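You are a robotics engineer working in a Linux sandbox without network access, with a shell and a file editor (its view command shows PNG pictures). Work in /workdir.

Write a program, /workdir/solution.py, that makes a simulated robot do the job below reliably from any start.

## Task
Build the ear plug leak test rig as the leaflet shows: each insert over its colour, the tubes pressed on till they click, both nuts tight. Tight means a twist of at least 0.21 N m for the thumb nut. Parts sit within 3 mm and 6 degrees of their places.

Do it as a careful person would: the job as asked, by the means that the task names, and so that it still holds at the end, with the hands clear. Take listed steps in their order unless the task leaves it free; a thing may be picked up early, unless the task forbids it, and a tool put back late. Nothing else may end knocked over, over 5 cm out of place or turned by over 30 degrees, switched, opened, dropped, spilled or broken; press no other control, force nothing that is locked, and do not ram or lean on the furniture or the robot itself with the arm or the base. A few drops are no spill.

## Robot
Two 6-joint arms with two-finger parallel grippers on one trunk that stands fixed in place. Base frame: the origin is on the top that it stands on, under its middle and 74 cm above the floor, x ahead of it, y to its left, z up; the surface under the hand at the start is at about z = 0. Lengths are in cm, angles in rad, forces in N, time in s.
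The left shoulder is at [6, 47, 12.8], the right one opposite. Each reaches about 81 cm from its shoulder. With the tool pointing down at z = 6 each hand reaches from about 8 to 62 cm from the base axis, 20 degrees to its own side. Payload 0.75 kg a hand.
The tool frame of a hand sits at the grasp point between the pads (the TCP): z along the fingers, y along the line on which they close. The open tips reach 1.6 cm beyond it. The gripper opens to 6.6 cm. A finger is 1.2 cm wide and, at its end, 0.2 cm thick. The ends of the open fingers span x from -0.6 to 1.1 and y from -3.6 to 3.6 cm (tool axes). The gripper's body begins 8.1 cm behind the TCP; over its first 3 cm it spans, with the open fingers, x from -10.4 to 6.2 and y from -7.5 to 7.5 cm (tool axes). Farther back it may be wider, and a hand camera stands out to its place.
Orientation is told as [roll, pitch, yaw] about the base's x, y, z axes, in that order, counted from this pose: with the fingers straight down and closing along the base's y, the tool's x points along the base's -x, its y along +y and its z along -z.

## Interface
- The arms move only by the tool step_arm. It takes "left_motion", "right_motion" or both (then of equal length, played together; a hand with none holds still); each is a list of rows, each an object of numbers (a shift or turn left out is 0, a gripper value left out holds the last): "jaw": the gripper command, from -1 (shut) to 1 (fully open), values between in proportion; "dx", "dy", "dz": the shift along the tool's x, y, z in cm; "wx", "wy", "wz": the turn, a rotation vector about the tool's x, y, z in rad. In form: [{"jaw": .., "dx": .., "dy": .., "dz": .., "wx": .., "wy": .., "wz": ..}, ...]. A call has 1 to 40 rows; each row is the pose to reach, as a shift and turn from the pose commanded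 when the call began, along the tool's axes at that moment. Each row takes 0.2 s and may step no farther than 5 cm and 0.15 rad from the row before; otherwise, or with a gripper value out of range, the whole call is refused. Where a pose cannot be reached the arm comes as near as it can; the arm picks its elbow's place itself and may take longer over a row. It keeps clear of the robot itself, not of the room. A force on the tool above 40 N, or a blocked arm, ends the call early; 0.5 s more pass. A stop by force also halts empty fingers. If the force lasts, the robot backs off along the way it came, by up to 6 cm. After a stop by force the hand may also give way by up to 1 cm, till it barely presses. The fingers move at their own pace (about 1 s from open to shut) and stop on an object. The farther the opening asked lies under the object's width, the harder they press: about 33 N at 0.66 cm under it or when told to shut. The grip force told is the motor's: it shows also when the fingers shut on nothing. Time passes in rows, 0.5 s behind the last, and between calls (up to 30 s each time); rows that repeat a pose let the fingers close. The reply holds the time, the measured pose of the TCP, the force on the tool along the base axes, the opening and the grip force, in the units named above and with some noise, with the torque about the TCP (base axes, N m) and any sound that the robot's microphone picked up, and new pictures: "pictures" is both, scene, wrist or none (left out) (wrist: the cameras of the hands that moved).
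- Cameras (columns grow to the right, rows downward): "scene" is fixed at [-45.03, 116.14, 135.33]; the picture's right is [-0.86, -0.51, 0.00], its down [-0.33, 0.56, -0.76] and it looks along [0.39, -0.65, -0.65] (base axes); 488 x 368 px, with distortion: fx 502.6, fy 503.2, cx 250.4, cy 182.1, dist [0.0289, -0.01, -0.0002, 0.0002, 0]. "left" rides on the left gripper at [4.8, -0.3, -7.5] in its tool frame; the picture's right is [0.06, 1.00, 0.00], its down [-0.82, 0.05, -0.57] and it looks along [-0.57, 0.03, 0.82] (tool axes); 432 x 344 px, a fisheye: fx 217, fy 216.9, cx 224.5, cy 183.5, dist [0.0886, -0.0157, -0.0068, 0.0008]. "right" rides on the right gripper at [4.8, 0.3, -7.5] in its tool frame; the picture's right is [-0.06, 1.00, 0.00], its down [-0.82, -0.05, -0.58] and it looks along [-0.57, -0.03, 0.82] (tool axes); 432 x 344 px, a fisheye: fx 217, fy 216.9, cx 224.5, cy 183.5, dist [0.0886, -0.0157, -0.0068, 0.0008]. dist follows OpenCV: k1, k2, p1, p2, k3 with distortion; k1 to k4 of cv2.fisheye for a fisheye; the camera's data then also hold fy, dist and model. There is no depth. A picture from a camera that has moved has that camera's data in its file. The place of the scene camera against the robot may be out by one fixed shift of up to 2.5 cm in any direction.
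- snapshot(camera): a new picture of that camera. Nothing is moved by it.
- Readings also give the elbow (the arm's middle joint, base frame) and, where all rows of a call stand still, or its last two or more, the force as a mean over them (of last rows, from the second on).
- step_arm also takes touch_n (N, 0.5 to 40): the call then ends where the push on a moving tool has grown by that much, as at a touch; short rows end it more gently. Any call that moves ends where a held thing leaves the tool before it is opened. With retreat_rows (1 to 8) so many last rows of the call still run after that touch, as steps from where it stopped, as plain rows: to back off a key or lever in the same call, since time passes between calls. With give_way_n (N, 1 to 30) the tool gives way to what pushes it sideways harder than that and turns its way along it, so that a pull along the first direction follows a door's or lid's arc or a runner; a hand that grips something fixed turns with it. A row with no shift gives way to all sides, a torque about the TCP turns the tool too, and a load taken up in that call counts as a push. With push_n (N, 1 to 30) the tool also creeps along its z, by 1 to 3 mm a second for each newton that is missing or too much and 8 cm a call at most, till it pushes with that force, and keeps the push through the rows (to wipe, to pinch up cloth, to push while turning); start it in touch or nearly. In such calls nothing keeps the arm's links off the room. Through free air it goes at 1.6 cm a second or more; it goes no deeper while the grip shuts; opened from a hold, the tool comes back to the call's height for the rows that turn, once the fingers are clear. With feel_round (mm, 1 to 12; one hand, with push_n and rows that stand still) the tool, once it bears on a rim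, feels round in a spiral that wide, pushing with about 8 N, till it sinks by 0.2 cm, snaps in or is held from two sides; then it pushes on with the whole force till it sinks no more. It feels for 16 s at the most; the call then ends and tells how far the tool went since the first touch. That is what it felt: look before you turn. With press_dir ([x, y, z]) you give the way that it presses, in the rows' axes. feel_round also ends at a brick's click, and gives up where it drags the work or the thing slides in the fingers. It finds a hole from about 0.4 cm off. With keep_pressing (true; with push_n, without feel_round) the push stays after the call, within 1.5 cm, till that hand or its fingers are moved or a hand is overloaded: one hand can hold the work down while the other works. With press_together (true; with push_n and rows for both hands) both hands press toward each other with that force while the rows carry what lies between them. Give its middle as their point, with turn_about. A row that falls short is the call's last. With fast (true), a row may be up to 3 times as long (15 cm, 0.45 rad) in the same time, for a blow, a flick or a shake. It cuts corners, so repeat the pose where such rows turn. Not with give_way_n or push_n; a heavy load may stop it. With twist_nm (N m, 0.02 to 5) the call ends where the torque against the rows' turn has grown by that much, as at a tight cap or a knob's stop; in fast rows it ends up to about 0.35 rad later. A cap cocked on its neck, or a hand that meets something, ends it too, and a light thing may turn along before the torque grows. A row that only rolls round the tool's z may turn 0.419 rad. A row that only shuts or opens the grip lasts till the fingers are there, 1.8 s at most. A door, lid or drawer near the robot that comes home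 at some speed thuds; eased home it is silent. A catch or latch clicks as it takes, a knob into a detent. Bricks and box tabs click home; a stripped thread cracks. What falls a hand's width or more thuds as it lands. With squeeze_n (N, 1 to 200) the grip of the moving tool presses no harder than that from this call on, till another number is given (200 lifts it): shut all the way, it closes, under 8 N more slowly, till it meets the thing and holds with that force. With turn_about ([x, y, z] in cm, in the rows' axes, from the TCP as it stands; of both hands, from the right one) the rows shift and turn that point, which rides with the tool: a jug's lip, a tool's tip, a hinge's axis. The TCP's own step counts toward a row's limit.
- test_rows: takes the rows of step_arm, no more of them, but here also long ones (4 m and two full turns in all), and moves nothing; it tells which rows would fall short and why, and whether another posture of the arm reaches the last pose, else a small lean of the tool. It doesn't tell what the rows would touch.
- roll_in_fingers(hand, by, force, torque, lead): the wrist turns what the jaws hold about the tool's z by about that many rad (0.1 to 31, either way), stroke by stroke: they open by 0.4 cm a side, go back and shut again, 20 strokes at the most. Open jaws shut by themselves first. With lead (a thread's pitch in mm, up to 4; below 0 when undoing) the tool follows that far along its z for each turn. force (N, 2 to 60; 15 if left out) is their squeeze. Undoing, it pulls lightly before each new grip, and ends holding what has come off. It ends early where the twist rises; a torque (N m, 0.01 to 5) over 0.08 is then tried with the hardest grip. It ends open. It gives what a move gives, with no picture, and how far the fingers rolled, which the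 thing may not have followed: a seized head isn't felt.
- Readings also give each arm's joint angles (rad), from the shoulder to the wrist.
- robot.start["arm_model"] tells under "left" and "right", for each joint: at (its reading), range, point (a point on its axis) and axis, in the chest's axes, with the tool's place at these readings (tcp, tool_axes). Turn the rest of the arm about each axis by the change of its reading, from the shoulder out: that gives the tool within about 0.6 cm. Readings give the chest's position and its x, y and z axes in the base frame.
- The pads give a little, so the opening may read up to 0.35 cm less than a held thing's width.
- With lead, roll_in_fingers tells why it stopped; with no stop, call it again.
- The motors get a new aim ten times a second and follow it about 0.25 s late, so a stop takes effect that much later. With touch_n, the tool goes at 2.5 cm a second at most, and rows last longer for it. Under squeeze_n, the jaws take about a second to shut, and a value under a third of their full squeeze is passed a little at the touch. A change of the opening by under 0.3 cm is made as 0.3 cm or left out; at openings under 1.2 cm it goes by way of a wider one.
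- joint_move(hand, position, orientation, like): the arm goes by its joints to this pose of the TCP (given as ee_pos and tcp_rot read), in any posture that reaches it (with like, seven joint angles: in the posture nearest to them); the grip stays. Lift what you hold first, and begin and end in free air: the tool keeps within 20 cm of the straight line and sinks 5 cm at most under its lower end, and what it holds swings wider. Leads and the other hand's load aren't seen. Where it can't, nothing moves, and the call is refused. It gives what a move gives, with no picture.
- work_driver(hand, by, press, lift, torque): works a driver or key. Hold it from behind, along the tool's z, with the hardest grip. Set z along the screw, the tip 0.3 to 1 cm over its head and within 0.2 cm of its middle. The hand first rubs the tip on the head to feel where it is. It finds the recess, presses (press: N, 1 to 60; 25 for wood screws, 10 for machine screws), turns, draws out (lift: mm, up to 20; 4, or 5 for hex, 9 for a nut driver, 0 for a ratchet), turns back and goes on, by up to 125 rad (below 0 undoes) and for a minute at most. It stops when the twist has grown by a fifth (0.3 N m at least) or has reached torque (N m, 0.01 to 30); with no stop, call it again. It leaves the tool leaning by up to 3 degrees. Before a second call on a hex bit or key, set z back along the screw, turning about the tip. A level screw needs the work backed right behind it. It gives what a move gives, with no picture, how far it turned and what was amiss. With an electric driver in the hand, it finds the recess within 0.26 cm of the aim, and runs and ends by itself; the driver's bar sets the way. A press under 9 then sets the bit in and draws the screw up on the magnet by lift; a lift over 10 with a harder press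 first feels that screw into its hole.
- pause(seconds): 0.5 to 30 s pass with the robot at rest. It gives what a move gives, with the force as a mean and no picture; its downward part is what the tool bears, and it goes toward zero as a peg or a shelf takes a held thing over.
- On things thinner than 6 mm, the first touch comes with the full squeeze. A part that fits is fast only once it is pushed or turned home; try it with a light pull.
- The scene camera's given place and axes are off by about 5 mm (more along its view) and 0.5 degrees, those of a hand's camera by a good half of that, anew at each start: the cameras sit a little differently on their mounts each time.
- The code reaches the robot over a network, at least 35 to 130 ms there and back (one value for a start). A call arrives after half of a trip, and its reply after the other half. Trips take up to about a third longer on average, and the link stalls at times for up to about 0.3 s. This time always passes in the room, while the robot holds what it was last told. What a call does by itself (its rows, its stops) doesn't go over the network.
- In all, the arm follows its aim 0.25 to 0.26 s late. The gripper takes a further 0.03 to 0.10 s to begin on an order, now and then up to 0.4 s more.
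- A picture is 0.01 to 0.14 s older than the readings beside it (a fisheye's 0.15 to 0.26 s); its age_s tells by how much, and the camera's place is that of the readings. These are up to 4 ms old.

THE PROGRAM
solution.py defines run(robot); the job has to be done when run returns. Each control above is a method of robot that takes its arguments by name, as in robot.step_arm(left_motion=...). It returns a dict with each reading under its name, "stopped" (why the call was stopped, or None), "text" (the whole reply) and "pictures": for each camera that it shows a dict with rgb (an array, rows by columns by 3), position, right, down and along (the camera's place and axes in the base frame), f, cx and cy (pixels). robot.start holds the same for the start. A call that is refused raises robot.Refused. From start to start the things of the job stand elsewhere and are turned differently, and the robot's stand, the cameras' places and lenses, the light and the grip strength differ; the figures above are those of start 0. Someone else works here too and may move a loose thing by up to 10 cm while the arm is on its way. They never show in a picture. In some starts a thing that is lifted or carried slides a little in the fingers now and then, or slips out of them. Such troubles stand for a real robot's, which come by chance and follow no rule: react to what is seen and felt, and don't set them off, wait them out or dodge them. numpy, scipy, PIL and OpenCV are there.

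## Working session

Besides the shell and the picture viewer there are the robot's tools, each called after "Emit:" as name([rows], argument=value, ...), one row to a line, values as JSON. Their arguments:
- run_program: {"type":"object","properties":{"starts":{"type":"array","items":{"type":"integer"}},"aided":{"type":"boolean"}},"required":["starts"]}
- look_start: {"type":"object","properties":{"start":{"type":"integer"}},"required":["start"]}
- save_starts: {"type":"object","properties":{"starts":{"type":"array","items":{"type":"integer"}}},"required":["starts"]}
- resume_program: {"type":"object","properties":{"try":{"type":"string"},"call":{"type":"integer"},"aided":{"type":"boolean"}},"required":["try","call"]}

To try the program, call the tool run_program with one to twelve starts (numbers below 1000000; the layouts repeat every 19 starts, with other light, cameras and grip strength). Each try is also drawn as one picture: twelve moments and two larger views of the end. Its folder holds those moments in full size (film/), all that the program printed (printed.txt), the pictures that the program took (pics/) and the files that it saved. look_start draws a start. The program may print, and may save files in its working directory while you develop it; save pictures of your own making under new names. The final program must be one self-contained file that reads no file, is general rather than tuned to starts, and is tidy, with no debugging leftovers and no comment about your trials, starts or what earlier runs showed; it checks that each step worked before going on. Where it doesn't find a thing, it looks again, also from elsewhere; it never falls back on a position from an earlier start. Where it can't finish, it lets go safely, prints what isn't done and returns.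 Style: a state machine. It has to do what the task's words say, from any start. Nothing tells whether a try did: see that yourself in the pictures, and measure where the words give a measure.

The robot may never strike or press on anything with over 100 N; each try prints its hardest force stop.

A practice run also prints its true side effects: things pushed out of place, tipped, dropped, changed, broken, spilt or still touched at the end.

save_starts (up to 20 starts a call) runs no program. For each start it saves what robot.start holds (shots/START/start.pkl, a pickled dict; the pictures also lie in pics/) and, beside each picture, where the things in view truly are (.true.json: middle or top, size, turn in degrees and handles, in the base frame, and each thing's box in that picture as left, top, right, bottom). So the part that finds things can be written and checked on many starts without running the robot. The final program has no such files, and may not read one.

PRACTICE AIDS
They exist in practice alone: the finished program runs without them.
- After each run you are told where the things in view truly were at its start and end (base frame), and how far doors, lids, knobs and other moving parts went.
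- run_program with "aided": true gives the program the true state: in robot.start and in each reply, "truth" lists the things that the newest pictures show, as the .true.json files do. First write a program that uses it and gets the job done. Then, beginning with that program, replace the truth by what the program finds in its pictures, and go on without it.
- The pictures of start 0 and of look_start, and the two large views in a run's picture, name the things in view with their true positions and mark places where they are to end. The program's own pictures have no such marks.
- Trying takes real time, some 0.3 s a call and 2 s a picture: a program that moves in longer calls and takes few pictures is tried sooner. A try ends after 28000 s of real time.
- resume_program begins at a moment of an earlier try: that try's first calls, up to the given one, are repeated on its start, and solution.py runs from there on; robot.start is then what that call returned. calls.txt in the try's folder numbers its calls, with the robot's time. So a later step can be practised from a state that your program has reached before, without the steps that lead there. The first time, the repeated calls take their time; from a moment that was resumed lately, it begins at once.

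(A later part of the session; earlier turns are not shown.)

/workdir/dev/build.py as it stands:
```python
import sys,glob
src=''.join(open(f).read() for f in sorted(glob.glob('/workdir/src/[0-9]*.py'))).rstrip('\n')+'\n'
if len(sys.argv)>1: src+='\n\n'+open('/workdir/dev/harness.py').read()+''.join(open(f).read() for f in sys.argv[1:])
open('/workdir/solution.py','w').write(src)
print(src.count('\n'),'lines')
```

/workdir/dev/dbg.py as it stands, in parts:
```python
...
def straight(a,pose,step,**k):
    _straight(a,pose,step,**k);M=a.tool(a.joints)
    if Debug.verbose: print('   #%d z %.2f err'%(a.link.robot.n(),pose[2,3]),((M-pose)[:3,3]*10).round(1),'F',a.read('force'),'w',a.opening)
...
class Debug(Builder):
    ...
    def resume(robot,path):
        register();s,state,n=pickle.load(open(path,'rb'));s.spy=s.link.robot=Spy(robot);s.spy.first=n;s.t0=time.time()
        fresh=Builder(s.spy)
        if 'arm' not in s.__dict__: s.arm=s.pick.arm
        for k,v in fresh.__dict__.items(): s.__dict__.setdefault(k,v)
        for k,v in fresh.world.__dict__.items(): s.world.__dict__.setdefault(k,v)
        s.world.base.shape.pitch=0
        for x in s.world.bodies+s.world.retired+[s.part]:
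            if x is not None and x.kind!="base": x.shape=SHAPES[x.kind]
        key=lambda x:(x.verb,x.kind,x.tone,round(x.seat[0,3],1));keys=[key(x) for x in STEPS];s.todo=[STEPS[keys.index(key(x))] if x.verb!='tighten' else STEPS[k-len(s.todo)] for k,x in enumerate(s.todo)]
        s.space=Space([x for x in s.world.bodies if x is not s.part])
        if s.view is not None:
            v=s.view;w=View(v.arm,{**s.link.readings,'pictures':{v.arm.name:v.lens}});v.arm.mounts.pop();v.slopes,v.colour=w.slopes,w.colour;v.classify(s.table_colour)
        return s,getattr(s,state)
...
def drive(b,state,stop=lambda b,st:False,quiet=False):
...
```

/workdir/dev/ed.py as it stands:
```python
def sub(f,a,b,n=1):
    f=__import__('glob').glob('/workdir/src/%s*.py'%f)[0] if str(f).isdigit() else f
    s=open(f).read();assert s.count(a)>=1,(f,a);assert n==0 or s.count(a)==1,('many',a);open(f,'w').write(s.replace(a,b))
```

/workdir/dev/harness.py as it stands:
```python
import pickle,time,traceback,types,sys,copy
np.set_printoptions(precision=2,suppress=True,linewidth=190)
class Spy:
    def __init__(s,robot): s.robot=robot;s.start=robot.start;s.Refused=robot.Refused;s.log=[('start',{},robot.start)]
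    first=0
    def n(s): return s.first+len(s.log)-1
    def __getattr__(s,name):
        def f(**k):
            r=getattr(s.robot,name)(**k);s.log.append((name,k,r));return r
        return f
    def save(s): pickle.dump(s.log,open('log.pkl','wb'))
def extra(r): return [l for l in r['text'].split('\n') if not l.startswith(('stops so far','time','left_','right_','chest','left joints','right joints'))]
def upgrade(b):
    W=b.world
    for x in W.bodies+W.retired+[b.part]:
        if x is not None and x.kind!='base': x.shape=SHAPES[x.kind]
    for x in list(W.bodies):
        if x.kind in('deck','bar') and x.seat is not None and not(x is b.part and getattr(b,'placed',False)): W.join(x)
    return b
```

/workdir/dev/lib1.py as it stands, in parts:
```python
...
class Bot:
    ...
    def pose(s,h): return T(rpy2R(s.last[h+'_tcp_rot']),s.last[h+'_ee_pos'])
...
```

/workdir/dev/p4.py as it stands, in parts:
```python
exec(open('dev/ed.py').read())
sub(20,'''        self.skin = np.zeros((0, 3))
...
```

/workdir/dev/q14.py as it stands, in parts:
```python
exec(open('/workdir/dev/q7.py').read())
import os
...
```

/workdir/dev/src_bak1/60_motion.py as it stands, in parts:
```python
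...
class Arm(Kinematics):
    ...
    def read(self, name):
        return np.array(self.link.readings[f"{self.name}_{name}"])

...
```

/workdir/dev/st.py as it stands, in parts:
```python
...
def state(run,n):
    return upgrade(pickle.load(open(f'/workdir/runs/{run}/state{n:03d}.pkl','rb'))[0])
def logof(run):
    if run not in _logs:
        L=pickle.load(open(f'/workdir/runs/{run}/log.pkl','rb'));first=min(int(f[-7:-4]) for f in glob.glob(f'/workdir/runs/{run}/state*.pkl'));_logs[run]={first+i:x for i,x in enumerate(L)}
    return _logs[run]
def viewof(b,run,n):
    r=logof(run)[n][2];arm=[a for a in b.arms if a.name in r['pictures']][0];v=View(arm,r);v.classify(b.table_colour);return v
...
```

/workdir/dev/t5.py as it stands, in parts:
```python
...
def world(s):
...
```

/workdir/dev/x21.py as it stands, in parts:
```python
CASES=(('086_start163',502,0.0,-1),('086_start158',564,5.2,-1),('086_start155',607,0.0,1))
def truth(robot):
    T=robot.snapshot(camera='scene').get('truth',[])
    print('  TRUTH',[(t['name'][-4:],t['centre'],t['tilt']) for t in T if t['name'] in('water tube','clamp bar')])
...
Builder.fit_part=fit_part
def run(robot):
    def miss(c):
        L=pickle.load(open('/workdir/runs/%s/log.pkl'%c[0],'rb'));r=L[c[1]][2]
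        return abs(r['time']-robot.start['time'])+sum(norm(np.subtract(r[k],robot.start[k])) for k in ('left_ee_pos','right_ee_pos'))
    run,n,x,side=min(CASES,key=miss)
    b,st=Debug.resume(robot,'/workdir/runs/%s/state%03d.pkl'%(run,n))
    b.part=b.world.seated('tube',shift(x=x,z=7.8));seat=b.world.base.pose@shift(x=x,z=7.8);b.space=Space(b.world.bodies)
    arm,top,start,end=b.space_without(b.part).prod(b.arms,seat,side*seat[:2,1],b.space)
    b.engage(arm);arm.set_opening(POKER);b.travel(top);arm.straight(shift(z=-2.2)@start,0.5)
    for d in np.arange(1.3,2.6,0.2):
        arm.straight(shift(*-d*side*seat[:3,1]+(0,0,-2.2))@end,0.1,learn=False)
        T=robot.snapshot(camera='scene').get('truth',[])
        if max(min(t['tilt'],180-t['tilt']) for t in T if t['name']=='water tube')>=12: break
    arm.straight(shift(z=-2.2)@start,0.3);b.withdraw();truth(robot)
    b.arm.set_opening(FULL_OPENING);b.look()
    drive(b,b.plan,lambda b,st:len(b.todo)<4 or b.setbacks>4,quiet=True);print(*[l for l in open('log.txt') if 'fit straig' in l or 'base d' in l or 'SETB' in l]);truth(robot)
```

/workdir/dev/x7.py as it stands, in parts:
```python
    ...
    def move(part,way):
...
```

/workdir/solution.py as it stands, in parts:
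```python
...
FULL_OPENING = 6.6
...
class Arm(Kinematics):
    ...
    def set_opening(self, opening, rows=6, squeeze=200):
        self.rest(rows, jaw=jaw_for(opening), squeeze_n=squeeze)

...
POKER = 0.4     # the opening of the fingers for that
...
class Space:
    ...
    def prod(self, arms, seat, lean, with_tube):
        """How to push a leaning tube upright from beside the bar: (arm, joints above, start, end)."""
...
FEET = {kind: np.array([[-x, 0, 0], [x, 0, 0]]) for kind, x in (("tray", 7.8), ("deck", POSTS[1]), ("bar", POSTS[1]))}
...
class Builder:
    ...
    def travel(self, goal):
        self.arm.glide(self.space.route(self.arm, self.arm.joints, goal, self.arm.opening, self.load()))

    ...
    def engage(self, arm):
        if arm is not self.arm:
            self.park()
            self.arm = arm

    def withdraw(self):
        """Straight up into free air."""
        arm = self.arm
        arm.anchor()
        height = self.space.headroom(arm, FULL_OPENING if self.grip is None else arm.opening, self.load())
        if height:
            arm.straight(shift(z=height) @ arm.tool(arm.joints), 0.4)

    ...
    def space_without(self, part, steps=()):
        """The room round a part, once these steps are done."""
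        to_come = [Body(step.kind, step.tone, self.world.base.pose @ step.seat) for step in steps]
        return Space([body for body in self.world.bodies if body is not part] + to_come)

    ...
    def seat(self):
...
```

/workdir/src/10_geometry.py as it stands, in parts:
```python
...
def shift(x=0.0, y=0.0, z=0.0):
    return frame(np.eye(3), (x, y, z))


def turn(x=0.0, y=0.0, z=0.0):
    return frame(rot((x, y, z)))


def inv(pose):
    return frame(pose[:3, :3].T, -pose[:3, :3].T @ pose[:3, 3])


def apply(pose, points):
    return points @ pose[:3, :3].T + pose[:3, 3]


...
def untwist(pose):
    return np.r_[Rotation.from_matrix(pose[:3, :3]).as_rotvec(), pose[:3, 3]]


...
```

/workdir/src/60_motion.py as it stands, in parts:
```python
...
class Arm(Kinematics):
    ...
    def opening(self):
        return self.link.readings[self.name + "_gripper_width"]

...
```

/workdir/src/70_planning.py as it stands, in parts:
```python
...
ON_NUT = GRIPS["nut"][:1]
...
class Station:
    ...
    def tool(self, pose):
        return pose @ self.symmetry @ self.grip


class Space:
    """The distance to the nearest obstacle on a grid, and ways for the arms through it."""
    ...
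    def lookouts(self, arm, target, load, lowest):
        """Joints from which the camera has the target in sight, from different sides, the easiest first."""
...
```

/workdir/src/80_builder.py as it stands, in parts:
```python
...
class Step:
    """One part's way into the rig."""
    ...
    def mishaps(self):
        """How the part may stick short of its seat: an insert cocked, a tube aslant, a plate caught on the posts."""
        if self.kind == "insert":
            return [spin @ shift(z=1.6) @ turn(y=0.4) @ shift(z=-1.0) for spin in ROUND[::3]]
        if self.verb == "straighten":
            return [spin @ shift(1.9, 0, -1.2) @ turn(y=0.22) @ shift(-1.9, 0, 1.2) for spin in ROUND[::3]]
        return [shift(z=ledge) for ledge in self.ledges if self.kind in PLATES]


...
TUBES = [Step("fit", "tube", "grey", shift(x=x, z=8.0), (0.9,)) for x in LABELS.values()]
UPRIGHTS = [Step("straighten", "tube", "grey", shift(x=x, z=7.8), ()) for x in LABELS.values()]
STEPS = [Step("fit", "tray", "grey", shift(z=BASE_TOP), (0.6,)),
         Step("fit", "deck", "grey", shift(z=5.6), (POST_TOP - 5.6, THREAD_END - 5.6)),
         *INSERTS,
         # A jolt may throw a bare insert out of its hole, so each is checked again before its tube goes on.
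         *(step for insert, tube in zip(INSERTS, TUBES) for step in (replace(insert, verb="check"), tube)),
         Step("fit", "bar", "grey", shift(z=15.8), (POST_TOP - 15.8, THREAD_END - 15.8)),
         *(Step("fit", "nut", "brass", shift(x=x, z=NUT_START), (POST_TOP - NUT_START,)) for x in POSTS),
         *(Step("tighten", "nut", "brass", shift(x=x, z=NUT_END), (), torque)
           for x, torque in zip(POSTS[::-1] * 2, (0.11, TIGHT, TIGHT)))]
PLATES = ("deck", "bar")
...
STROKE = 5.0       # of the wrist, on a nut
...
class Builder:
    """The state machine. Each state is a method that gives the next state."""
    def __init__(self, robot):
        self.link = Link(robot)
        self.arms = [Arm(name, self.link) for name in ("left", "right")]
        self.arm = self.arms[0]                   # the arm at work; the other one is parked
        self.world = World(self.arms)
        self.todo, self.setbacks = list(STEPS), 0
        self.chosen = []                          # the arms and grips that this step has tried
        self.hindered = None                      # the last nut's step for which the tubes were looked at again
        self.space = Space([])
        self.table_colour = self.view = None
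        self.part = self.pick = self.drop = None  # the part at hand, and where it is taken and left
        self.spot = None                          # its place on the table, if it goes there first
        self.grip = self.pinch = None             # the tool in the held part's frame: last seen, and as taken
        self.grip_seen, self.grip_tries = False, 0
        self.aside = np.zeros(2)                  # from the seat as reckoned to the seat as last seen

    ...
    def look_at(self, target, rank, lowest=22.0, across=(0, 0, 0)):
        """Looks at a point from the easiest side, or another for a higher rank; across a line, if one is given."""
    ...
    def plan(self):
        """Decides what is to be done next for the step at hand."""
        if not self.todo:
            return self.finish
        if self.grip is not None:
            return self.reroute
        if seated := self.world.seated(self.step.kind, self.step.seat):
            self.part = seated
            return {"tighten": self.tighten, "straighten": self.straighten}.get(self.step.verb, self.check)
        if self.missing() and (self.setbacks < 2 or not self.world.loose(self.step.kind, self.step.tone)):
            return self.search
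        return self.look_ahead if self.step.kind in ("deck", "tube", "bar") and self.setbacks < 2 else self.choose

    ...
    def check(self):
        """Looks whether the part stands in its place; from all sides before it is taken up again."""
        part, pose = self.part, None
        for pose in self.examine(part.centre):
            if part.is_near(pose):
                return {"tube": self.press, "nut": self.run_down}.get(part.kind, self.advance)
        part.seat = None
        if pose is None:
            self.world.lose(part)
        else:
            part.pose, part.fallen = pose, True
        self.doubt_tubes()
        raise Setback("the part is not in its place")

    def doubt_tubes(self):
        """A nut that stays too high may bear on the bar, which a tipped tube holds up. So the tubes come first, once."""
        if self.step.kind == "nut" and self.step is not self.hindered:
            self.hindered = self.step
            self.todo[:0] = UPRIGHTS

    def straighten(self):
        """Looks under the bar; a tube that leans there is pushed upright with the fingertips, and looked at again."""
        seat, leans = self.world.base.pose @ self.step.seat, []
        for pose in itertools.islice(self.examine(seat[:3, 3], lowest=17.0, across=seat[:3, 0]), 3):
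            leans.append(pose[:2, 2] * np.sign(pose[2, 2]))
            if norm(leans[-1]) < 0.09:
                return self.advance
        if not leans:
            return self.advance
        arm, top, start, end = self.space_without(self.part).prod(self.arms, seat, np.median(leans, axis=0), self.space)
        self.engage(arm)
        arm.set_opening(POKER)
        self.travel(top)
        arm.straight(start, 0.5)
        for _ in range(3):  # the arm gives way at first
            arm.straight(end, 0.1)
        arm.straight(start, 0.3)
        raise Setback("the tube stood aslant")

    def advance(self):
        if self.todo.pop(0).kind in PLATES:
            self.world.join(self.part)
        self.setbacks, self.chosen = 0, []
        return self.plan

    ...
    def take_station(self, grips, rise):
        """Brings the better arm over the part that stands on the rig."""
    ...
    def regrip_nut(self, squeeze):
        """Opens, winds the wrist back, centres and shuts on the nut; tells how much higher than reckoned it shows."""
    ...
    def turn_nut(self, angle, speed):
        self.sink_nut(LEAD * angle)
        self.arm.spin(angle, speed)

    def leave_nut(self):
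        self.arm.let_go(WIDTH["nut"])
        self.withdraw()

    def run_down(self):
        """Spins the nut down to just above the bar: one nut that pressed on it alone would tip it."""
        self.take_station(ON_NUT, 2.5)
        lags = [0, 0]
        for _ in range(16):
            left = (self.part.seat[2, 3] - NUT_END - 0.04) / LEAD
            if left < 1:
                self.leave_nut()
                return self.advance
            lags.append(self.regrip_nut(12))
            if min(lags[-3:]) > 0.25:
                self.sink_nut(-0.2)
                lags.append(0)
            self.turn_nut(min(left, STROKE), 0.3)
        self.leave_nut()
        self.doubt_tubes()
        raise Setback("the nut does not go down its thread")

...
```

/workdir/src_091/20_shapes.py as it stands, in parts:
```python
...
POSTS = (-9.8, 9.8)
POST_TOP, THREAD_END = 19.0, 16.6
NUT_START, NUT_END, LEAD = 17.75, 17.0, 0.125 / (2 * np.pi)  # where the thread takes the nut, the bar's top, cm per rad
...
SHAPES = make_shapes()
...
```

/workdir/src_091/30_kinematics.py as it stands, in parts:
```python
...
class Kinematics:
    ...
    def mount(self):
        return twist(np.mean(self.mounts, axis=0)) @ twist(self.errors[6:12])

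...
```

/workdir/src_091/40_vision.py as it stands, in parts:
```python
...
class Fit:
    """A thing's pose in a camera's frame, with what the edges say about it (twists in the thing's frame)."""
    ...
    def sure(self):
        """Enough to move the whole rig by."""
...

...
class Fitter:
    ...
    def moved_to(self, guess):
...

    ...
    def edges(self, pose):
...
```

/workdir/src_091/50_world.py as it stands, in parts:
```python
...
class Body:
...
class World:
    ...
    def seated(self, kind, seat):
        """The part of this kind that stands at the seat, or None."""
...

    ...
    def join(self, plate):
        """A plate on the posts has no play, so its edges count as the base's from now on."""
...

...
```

```bash
cd /workdir && python - <<'E'
exec(open('dev/ed.py').read())
s=open('src/80_builder.py').read()
a=s.index('    def doubt_tubes(');z=s.index('    def straighten(')
s=s[:a]+'''    def level(self):
        """Looks whether the bar still lies flat. If it does not show so, the tubes under it come next."""
        world, self.space = self.world, Space(self.world.bodies)
        for rank in range(3):
            self.look_at(apply(world.base.pose, (0, 0, NUT_END)), rank, lowest=30.0)
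            fitter = world.fitter(self.view, Body("bar", "grey", world.base.pose @ self.step.seat), 0.4, 0.08)
            fit = max((fitter.moved_to(fitter.guess @ tilt).run() for tilt in self.step.mishaps()), key=Fit.merit)
            if fit.sure() and np.all(abs(untwist(inv(fitter.guess) @ fit.pose)[:2]) < (0.05, 0.018)):
                return self.advance
        self.todo[1:1] = UPRIGHTS
        return self.advance

'''+s[z:]
s=s.replace("        self.doubt_tubes()\n","")
s=s.replace("        self.hindered = None                      # the last nut's step for which the tubes were looked at again\n","")
open('src/80_builder.py','w').write(s)
sub(80,'''        if self.verb == "straighten":
''','''        if self.verb == "level":
            return [np.eye(4)] + [shift(z=0.4) @ turn(x=x) @ turn(y=y) for x in (-0.1, 0.1) for y in (-0.04, 0.04)]
        if self.verb == "straighten":
''')
sub(80,'''"""How the part may stick short of its seat: an insert cocked, a tube aslant, a plate caught on the posts."""''','''"""How the part may be out of its seat: an insert cocked, a tube or the bar aslant, a plate caught on the posts."""''')
sub(80,'''UPRIGHTS = [Step(''','''LEVEL = Step("level", "bar", "grey", shift(z=15.8), ())
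UPRIGHTS = [Step(''')
sub(80,'''         *(Step("fit", "nut", "brass", shift(x=x, z=NUT_START), (POST_TOP - NUT_START,)) for x in POSTS),
''','''         # A jolt may also tip a tube under the bar. That can be mended as long as the nuts are only just started.
         *(step for x in POSTS
           for step in (Step("fit", "nut", "brass", shift(x=x, z=NUT_START), (POST_TOP - NUT_START,)), LEVEL)),
         *(Step("run down", "nut", "brass", shift(x=x, z=NUT_END), ()) for x in POSTS[::-1]),
         LEVEL,
''')
sub(80,"zip(POSTS[::-1] * 2, (0.11","zip(POSTS * 2, (0.11")
sub(80,'''        if seated := self.world.seated(self.step.kind, self.step.seat):
            self.part = seated
            return {"tighten": self.tighten, "straighten": self.straighten}.get(self.step.verb, self.check)
''','''        if self.step is LEVEL:
            return self.level
        if seated := self.world.seated(self.step.kind, self.step.seat):
            self.part = seated
            states = {"straighten": self.straighten, "run down": self.run_down, "tighten": self.tighten}
            return states.get(self.step.verb, self.check)
''')
sub(80,'''{"tube": self.press, "nut": self.run_down}''','''{"tube": self.press, "nut": self.start_nut}''')
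sub(80,'''        if self.todo.pop(0).kind in PLATES:
            self.world.join(self.part)
''','''        done = self.todo.pop(0)
        if done.verb == "fit" and done.kind in PLATES:
            self.world.join(self.part)
''')
sub(80,'''    def run_down(self):''','''    def start_nut(self):
        """Turns the nut by one stroke, so that the thread takes it."""
        self.take_station(ON_NUT, 2.5)
        self.regrip_nut(12)
        self.turn_nut(STROKE, 0.3)
        self.leave_nut()
        return self.advance

    def run_down(self):''')
E
python dev/build.py dev/dbg.py >/dev/null; cat > dev/q13.py <<'E'
exec(open('/workdir/dev/q7.py').read())
for k in range(153,165):
  run='086_start%d'%k;n=[s for s,nm in states(run) if nm=='tighten'][0]
  b=state(run,n);w=b.world;sp=Space(w.bodies);T=apply(w.base.pose,(0,0,17.));bar=Body('bar','grey',w.base.pose@shift(z=15.8));row=[]
  vs={}
  for m in range(n,n-120,-1):
      r=logof(run)[m][2]
      for a in b.arms:
          if a.name in (r.get('pictures') or {}) and a not in vs and r[a.name+'_gripper_width']>4: vs[a]=viewof(b,run,m)
  for low in (30,):
    o=sorted([(c+(a is not b.arm),a,j) for a in b.arms for c,j in sp.lookouts(a,T,None,low)],key=lambda x:x[0])
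    for c,a,j in o[:6:2]:
        v=vs.get(a,list(vs.values())[0]);ft=w.fitter(v,bar,camera=a.tool(j)@a.mount());row.append('%s n%d z%.0f'%(a.name[0],len(ft.edges(ft.guess).points),a.tool(j)[2,3]))
  print(k,T.round(0),len(o),row)
E
python dev/q13.py
```

```text
153 [36. -2. 17.] 10 ['r n0 z21', 'r n0 z23', 'r n0 z23']
154 [28. -4. 17.] 16 ['r n0 z22', 'r n0 z24', 'r n0 z22']
155 [27. -7. 17.] 14 ['r n0 z22', 'r n0 z23', 'r n0 z22']
156 [28. -3. 17.] 19 ['r n0 z21', 'r n0 z23', 'r n0 z21']
157 [28. -2. 17.] 19 ['l n0 z22', 'l n0 z22', 'l n0 z24']
158 [ 34. -14.  17.] 12 ['r n0 z21', 'r n0 z23', 'r n0 z27']
159 [28. -4. 17.] 17 ['r n0 z22', 'r n0 z23', 'r n0 z22']
160 [33. -5. 17.] 15 ['r n0 z22', 'r n0 z24', 'r n0 z24']
161 [27. -4. 17.] 16 ['r n0 z21', 'r n0 z23', 'r n0 z21']
162 [29. -0. 17.] 21 ['r n0 z21', 'r n0 z23', 'r n0 z23']
163 [27. -1. 17.] 21 ['r n0 z22', 'r n0 z23', 'r n0 z23']
164 [28.  3. 17.] 19 ['r n0 z22', 'r n0 z23', 'r n0 z23']
```

```bash
cd /workdir && python - <<'E'
exec(open('dev/ed.py').read())
sub(80,'''            fit = max((fitter.moved_to(fitter.guess @ tilt)''','''            fitter.blockers = [blocker for blocker in fitter.blockers if blocker[0] is SHAPES["nut"]]
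            fit = max((fitter.moved_to(fitter.guess @ tilt)''')
s=open('dev/q13.py').read()
s=s.replace("row.append(","ft.blockers=[x for x in ft.blockers if x[0] is not w.base.shape];row.append(").replace("(30,)","(30,34)").replace("o[:6:2]","o[:6:2]")
open('dev/q13.py','w').write(s)
E
grep -n "def moved_to" -A5 src/40_vision.py; grep -n "def in_sight" -A7 src/40_vision.py; python dev/build.py dev/dbg.py >/dev/null; python dev/q13.py
```

```text
151:    def moved_to(self, guess):
152-        other = copy.copy(self)
153-        other.guess, other.stiffness = guess, self.stiffness @ adjoint(inv(self.guess) @ guess)
154-        return other
155-
156-    def in_sight(self, points):
156:    def in_sight(self, points):
157-        seen = (points[:, 2] > 0.5) & self.view.pick(self.view.clear, self.view.project(points))
158-        for shape, pose in self.blockers:
159-            if seen.any():
160-                seen[seen] = ~shape.hides(inv(pose)[:3, 3], apply(inv(pose), points[seen]), grow=0.05)
161-        return seen
162-
163-    def edges(self, pose):
153 [36. -2. 17.] 9 ['r n117 z21', 'r n116 z23', 'r n120 z23', 'r n124 z25', 'r n104 z27', 'r n102 z25']
154 [28. -4. 17.] 13 ['r n117 z22', 'r n123 z24', 'r n101 z22', 'r n124 z26', 'r n145 z28', 'r n134 z28']
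155 [27. -7. 17.] 13 ['r n118 z22', 'r n124 z23', 'r n122 z22', 'r n125 z26', 'r n137 z27', 'r n132 z27']
156 [28. -3. 17.] 16 ['r n117 z21', 'r n122 z23', 'r n100 z21', 'r n124 z25', 'r n139 z27', 'r n134 z27']
157 [28. -2. 17.] 16 ['l n119 z22', 'l n133 z22', 'l n129 z24', 'l n117 z26', 'l n137 z28', 'l n125 z26']
158 [ 34. -14.  17.] 12 ['r n114 z21', 'r n101 z23', 'r n133 z27', 'r n100 z25', 'r n124 z25', 'r n115 z25']
159 [28. -4. 17.] 13 ['r n117 z22', 'r n121 z23', 'r n101 z22', 'r n124 z26', 'r n140 z27', 'r n134 z27']
160 [33. -5. 17.] 13 ['r n117 z22', 'r n126 z24', 'r n109 z24', 'r n125 z26', 'r n117 z28', 'r n132 z28']
161 [27. -4. 17.] 14 ['r n117 z21', 'r n122 z23', 'r n100 z21', 'r n124 z25', 'r n137 z27', 'r n134 z27']
162 [29. -0. 17.] 16 ['r n117 z21', 'r n121 z23', 'r n120 z23', 'r n124 z25', 'r n121 z25', 'r n134 z27']
163 [27. -1. 17.] 17 ['r n118 z22', 'r n123 z23', 'r n118 z23', 'r n125 z26', 'r n124 z26', 'r n106 z27']
164 [28.  3. 17.] 15 ['r n118 z22', 'r n117 z23', 'r n118 z23', 'r n126 z26', 'r n160 z27', 'l n142 z27']
```

```bash
cd /workdir && python - <<'E'
exec(open('dev/ed.py').read())
sub(80,"rank, lowest=30.0)","rank, lowest=32.0)")
s=open('dev/x21.py').read()
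s=s.replace("    b.part=b.world.seated","    b.todo=STEPS[-9:];drive(b,b.plan,lambda b,st:st!=b.plan and st!=b.level);b.todo=STEPS[-9:]\n    b.part=b.world.seated")
s=s.replace("lambda b,st:len(b.todo)<4 or b.setbacks>4","lambda b,st:len(b.todo)<9 or b.setbacks>4").replace("'fit straig' in l","'fit straig' in l or 'bar fit' in l")
s=s.replace("def run(robot):","""_la=Builder.look_at
def look_at(b,*a,**k):
    r=_la(b,*a,**k)
    if b.todo and b.step is LEVEL:
        w=b.world;ft=w.fitter(b.view,Body('bar','grey',w.base.pose@b.step.seat),0.4,0.08);ft.blockers=[x for x in ft.blockers if x[0] is SHAPES['nut']]
        f=max((ft.moved_to(ft.guess@t).run() for t in b.step.mishaps()),key=Fit.merit)
        print('     bar fit n %d m %.2f'%(f.count,f.matched),f.sure(),(untwist(inv(ft.guess)@f.pose)*[57,57,57,10,10,10]).round(1))
    return r
Builder.look_at=look_at
def run(robot):""")
open('dev/x21.py','w').write(s)
E
python dev/build.py dev/dbg.py dev/x21.py
```

```text
2440 lines
```

Emit:
resume_program(try="086_start163", call=502, aided=true)

```text
start 163: the program ran to its end; ended at 1452 s after 53 calls; force stops 0; side effects: none; picture: runs/103_start163/film.png
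truly, at the start (base frame, cm): leak rig base middle [27.5, -0.9, 9.5], turned -86.0 degrees; drip tray middle [17.5, -4.0, 1.3], turned -90.0 degrees; deck plate middle [23.8, 20.7, 0.5], turned 160.0 degrees; canal insert middle [25.2, -18.2, 2.2], turned -79.0 degrees; canal insert middle [35.9, -23.7, 2.2], turned -121.0 degrees; canal insert middle [41.4, 30.0, 2.2], turned -80.0 degrees; clamp bar middle [28.1, -40.0, 0.6], turned -20.0 degrees; water tube middle [9.0, -23.4, 1.5], turned -176.0 degrees; water tube middle [7.1, -10.4, 1.5], turned -50.0 degrees; water tube middle [37.9, 0.6, 1.5], turned 176.0 degrees; thumb nut middle [19.2, 33.7, 0.8], turned 57.0 degrees; thumb nut middle [10.2, -2.8, 0.8], turned 1.0 degrees; teal swim shirt middle [28.3, 62.0, 3.0], its own corners (two of the hem, then the upper outer ends) [[20.6, 64.1, 0.2], [27.2, 59.1, 0.5], [27.1, 53.4, 0.1], [22.8, 70.9, 0.1]], the middle of its top edge [38.2, 59.5, 0.9], 18% lying open; leak rig leaflet middle [53.8, -11.1, 13.3], turned -95.0 degrees
truly, at the end (base frame, cm): leak rig base middle [27.5, -0.8, 9.5], turned -86.0 degrees; drip tray middle [27.5, -0.7, 3.0], turned -86.0 degrees; deck plate middle [27.5, -0.8, 6.1], turned 94.0 degrees; canal insert middle [27.1, 4.3, 7.8], turned -6.0 degrees; canal insert middle [27.5, -0.8, 7.8], turned -77.0 degrees; canal insert middle [27.9, -6.0, 7.8], turned -164.0 degrees; clamp bar middle [27.5, -0.9, 16.4], turned 95.0 degrees; water tube middle [27.5, -0.8, 11.8], turned -128.0 degrees; water tube middle [27.1, 4.3, 11.8], turned 34.0 degrees; water tube middle [27.9, -6.0, 11.8], turned -11.0 degrees; thumb nut middle [19.2, 33.7, 0.8], turned 57.0 degrees; thumb nut middle [26.7, 8.9, 17.8], turned 122.0 degrees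; leak rig leaflet middle [53.8, -11.1, 13.3], turned -95.0 degrees; teal swim shirt middle [28.3, 62.0, 3.0], its own corners (two of the hem, then the upper outer ends) [[20.6, 64.1, 0.2], [27.2, 59.1, 0.5], [27.1, 53.4, 0.1], [22.8, 70.9, 0.1]], the middle of its top edge [38.2, 59.5, 0.9], 18% lying open
#502 t1261/1 plan level the bar at x = 0.0
#502 t1261/2 level level the bar at x = 0.0
   #505 look Bl
     bar fit n 142 m 0.87 True [-1.3  0.1  0.  -0.2  0.3 -0. ]
  TRUTH [(' bar', [27.5, -0.8, 16.8], 6), ('tube', [28.7, -0.7, 12.1], 12), ('tube', [27.2, 4.4, 11.8], 180), ('tube', [27.9, -6.0, 11.8], 0)]
   #518 look Bl
left 8 real 221 s
#546 straighten tube: the tube stood aslant
     bar fit n 139 m 0.86 True [ 5.8 -2.6  0.3 -0.5  0.7  4.8]
    #524 look Bl base d -3.6 -0.2 0.1
      bar fit n 162 m 0.90 True [-3.  -3.4 -0.2  3.6 -0.3  5.6]
    #527 look Bl base d 2.6 -0.1 -0.3
      bar fit n 113 m 0.83 True [ 5.4 -3.   0.4  0.3  1.2  5. ]
      fit straighten the tube at x = -5.2 n 0 m 0.00 None False
    #532 look B base d 0.2 -0.4 0.3
      fit straighten the tube at x = -5.2 n 81 m 0.72 [-0.  0.] True
      fit straighten the tube at x = 0.0 n 80 m 0.29 [-0. 12.] False
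    #535 look B base d 0.3 0.2 0.1
      fit straighten the tube at x = 0.0 n 93 m 0.17 [ 1. 12.] False
    #538 look Bl base d 0.2 0.6 -0.0
      fit straighten the tube at x = 0.0 n 79 m 0.15 [ 0. 10.] False
 SETBACK Setback (straighten the tube at x = 0.0): the tube stood aslant
      fit straighten the tube at x = 0.0 n 67 m 0.87 [-0. -0.] True
      fit straighten the tube at x = 5.2 n 40 m 0.82 [-0.  0.] True

  TRUTH [(' bar', [27.5, -0.9, 16.4], 0), ('tube', [27.5, -0.8, 11.8], 0), ('tube', [27.1, 4.3, 11.8], 180), ('tube', [27.9, -6.0, 11.8], 0)]
```

```bash
cd /workdir && python - <<'E'
exec(open('dev/ed.py').read())
sub(80,'''if fit.sure() and np.all(abs(untwist(inv(fitter.guess) @ fit.pose)[:2]) < (0.05, 0.018)):''','''if fit.sure() and apply(inv(fitter.guess) @ fit.pose, FEET["bar"])[:, 2].max() < 0.3:''')
s=open('dev/x21.py').read()
head=s[s.index('def truth('):s.index('def run(robot):')].replace("(untwist(inv(ft.guess)@f.pose)*[57,57,57,10,10,10]).round(1)","apply(inv(ft.guess)@f.pose,FEET['bar'])[:,2].round(2)")
open('dev/x22.py','w').write(head+'''def tip(b,robot,x,side):
    b.part=b.world.seated('tube',shift(x=x,z=7.8));seat=b.world.base.pose@shift(x=x,z=7.8);b.space=Space(b.world.bodies)
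    for side in (side,-side):
        try: arm,top,start,end=b.space_without(b.part).prod(b.arms,seat,side*seat[:2,1],b.space);break
        except Setback: pass
    b.engage(arm);arm.set_opening(POKER);b.travel(top);arm.straight(shift(z=-2.2)@start,0.5)
    for d in np.arange(0.8,2.5,0.2):
        arm.straight(shift(*-d*side*seat[:3,1]+(0,0,-2.2))@end,0.1,learn=False)
        T=robot.snapshot(camera='scene').get('truth',[])
        if max([0]+[min(t['tilt'],180-t['tilt']) for t in T if t['name']=='water tube'])>=11: break
    arm.straight(shift(z=-2.2)@start,0.3);b.withdraw();b.arm.set_opening(FULL_OPENING)
def tilts(robot):
    return [(t['name'][-3:],min(t['tilt'],180-t['tilt'])) for t in robot.snapshot(camera='scene').get('truth',[]) if t['name'] in('water tube','clamp bar')]
def run(robot):
    rng=np.random.default_rng(int(robot.start['pictures']['scene']['rgb'].sum()))
    left,x,side=rng.choice([9,7]),rng.choice([-5.2,0,0,5.2]),rng.choice([-1,1])
    b=Debug(robot)
    drive(b,b.survey,lambda b,st:len(b.todo)==left and st==b.plan,quiet=True)
    if len(b.todo)!=left: return
    import shutil;shutil.move('log.txt','log0.txt')
    try: tip(b,robot,x,side)
    except Setback as e: print('tip failed',e)
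    print('tipped',left,x,side,tilts(robot))
    drive(b,b.plan,quiet=True);print('end',tilts(robot))
''')
E
cp -r src src_104; python dev/build.py dev/dbg.py dev/x22.py; python -m pyflakes solution.py 2>/dev/null | head
```

```text
2446 lines
```

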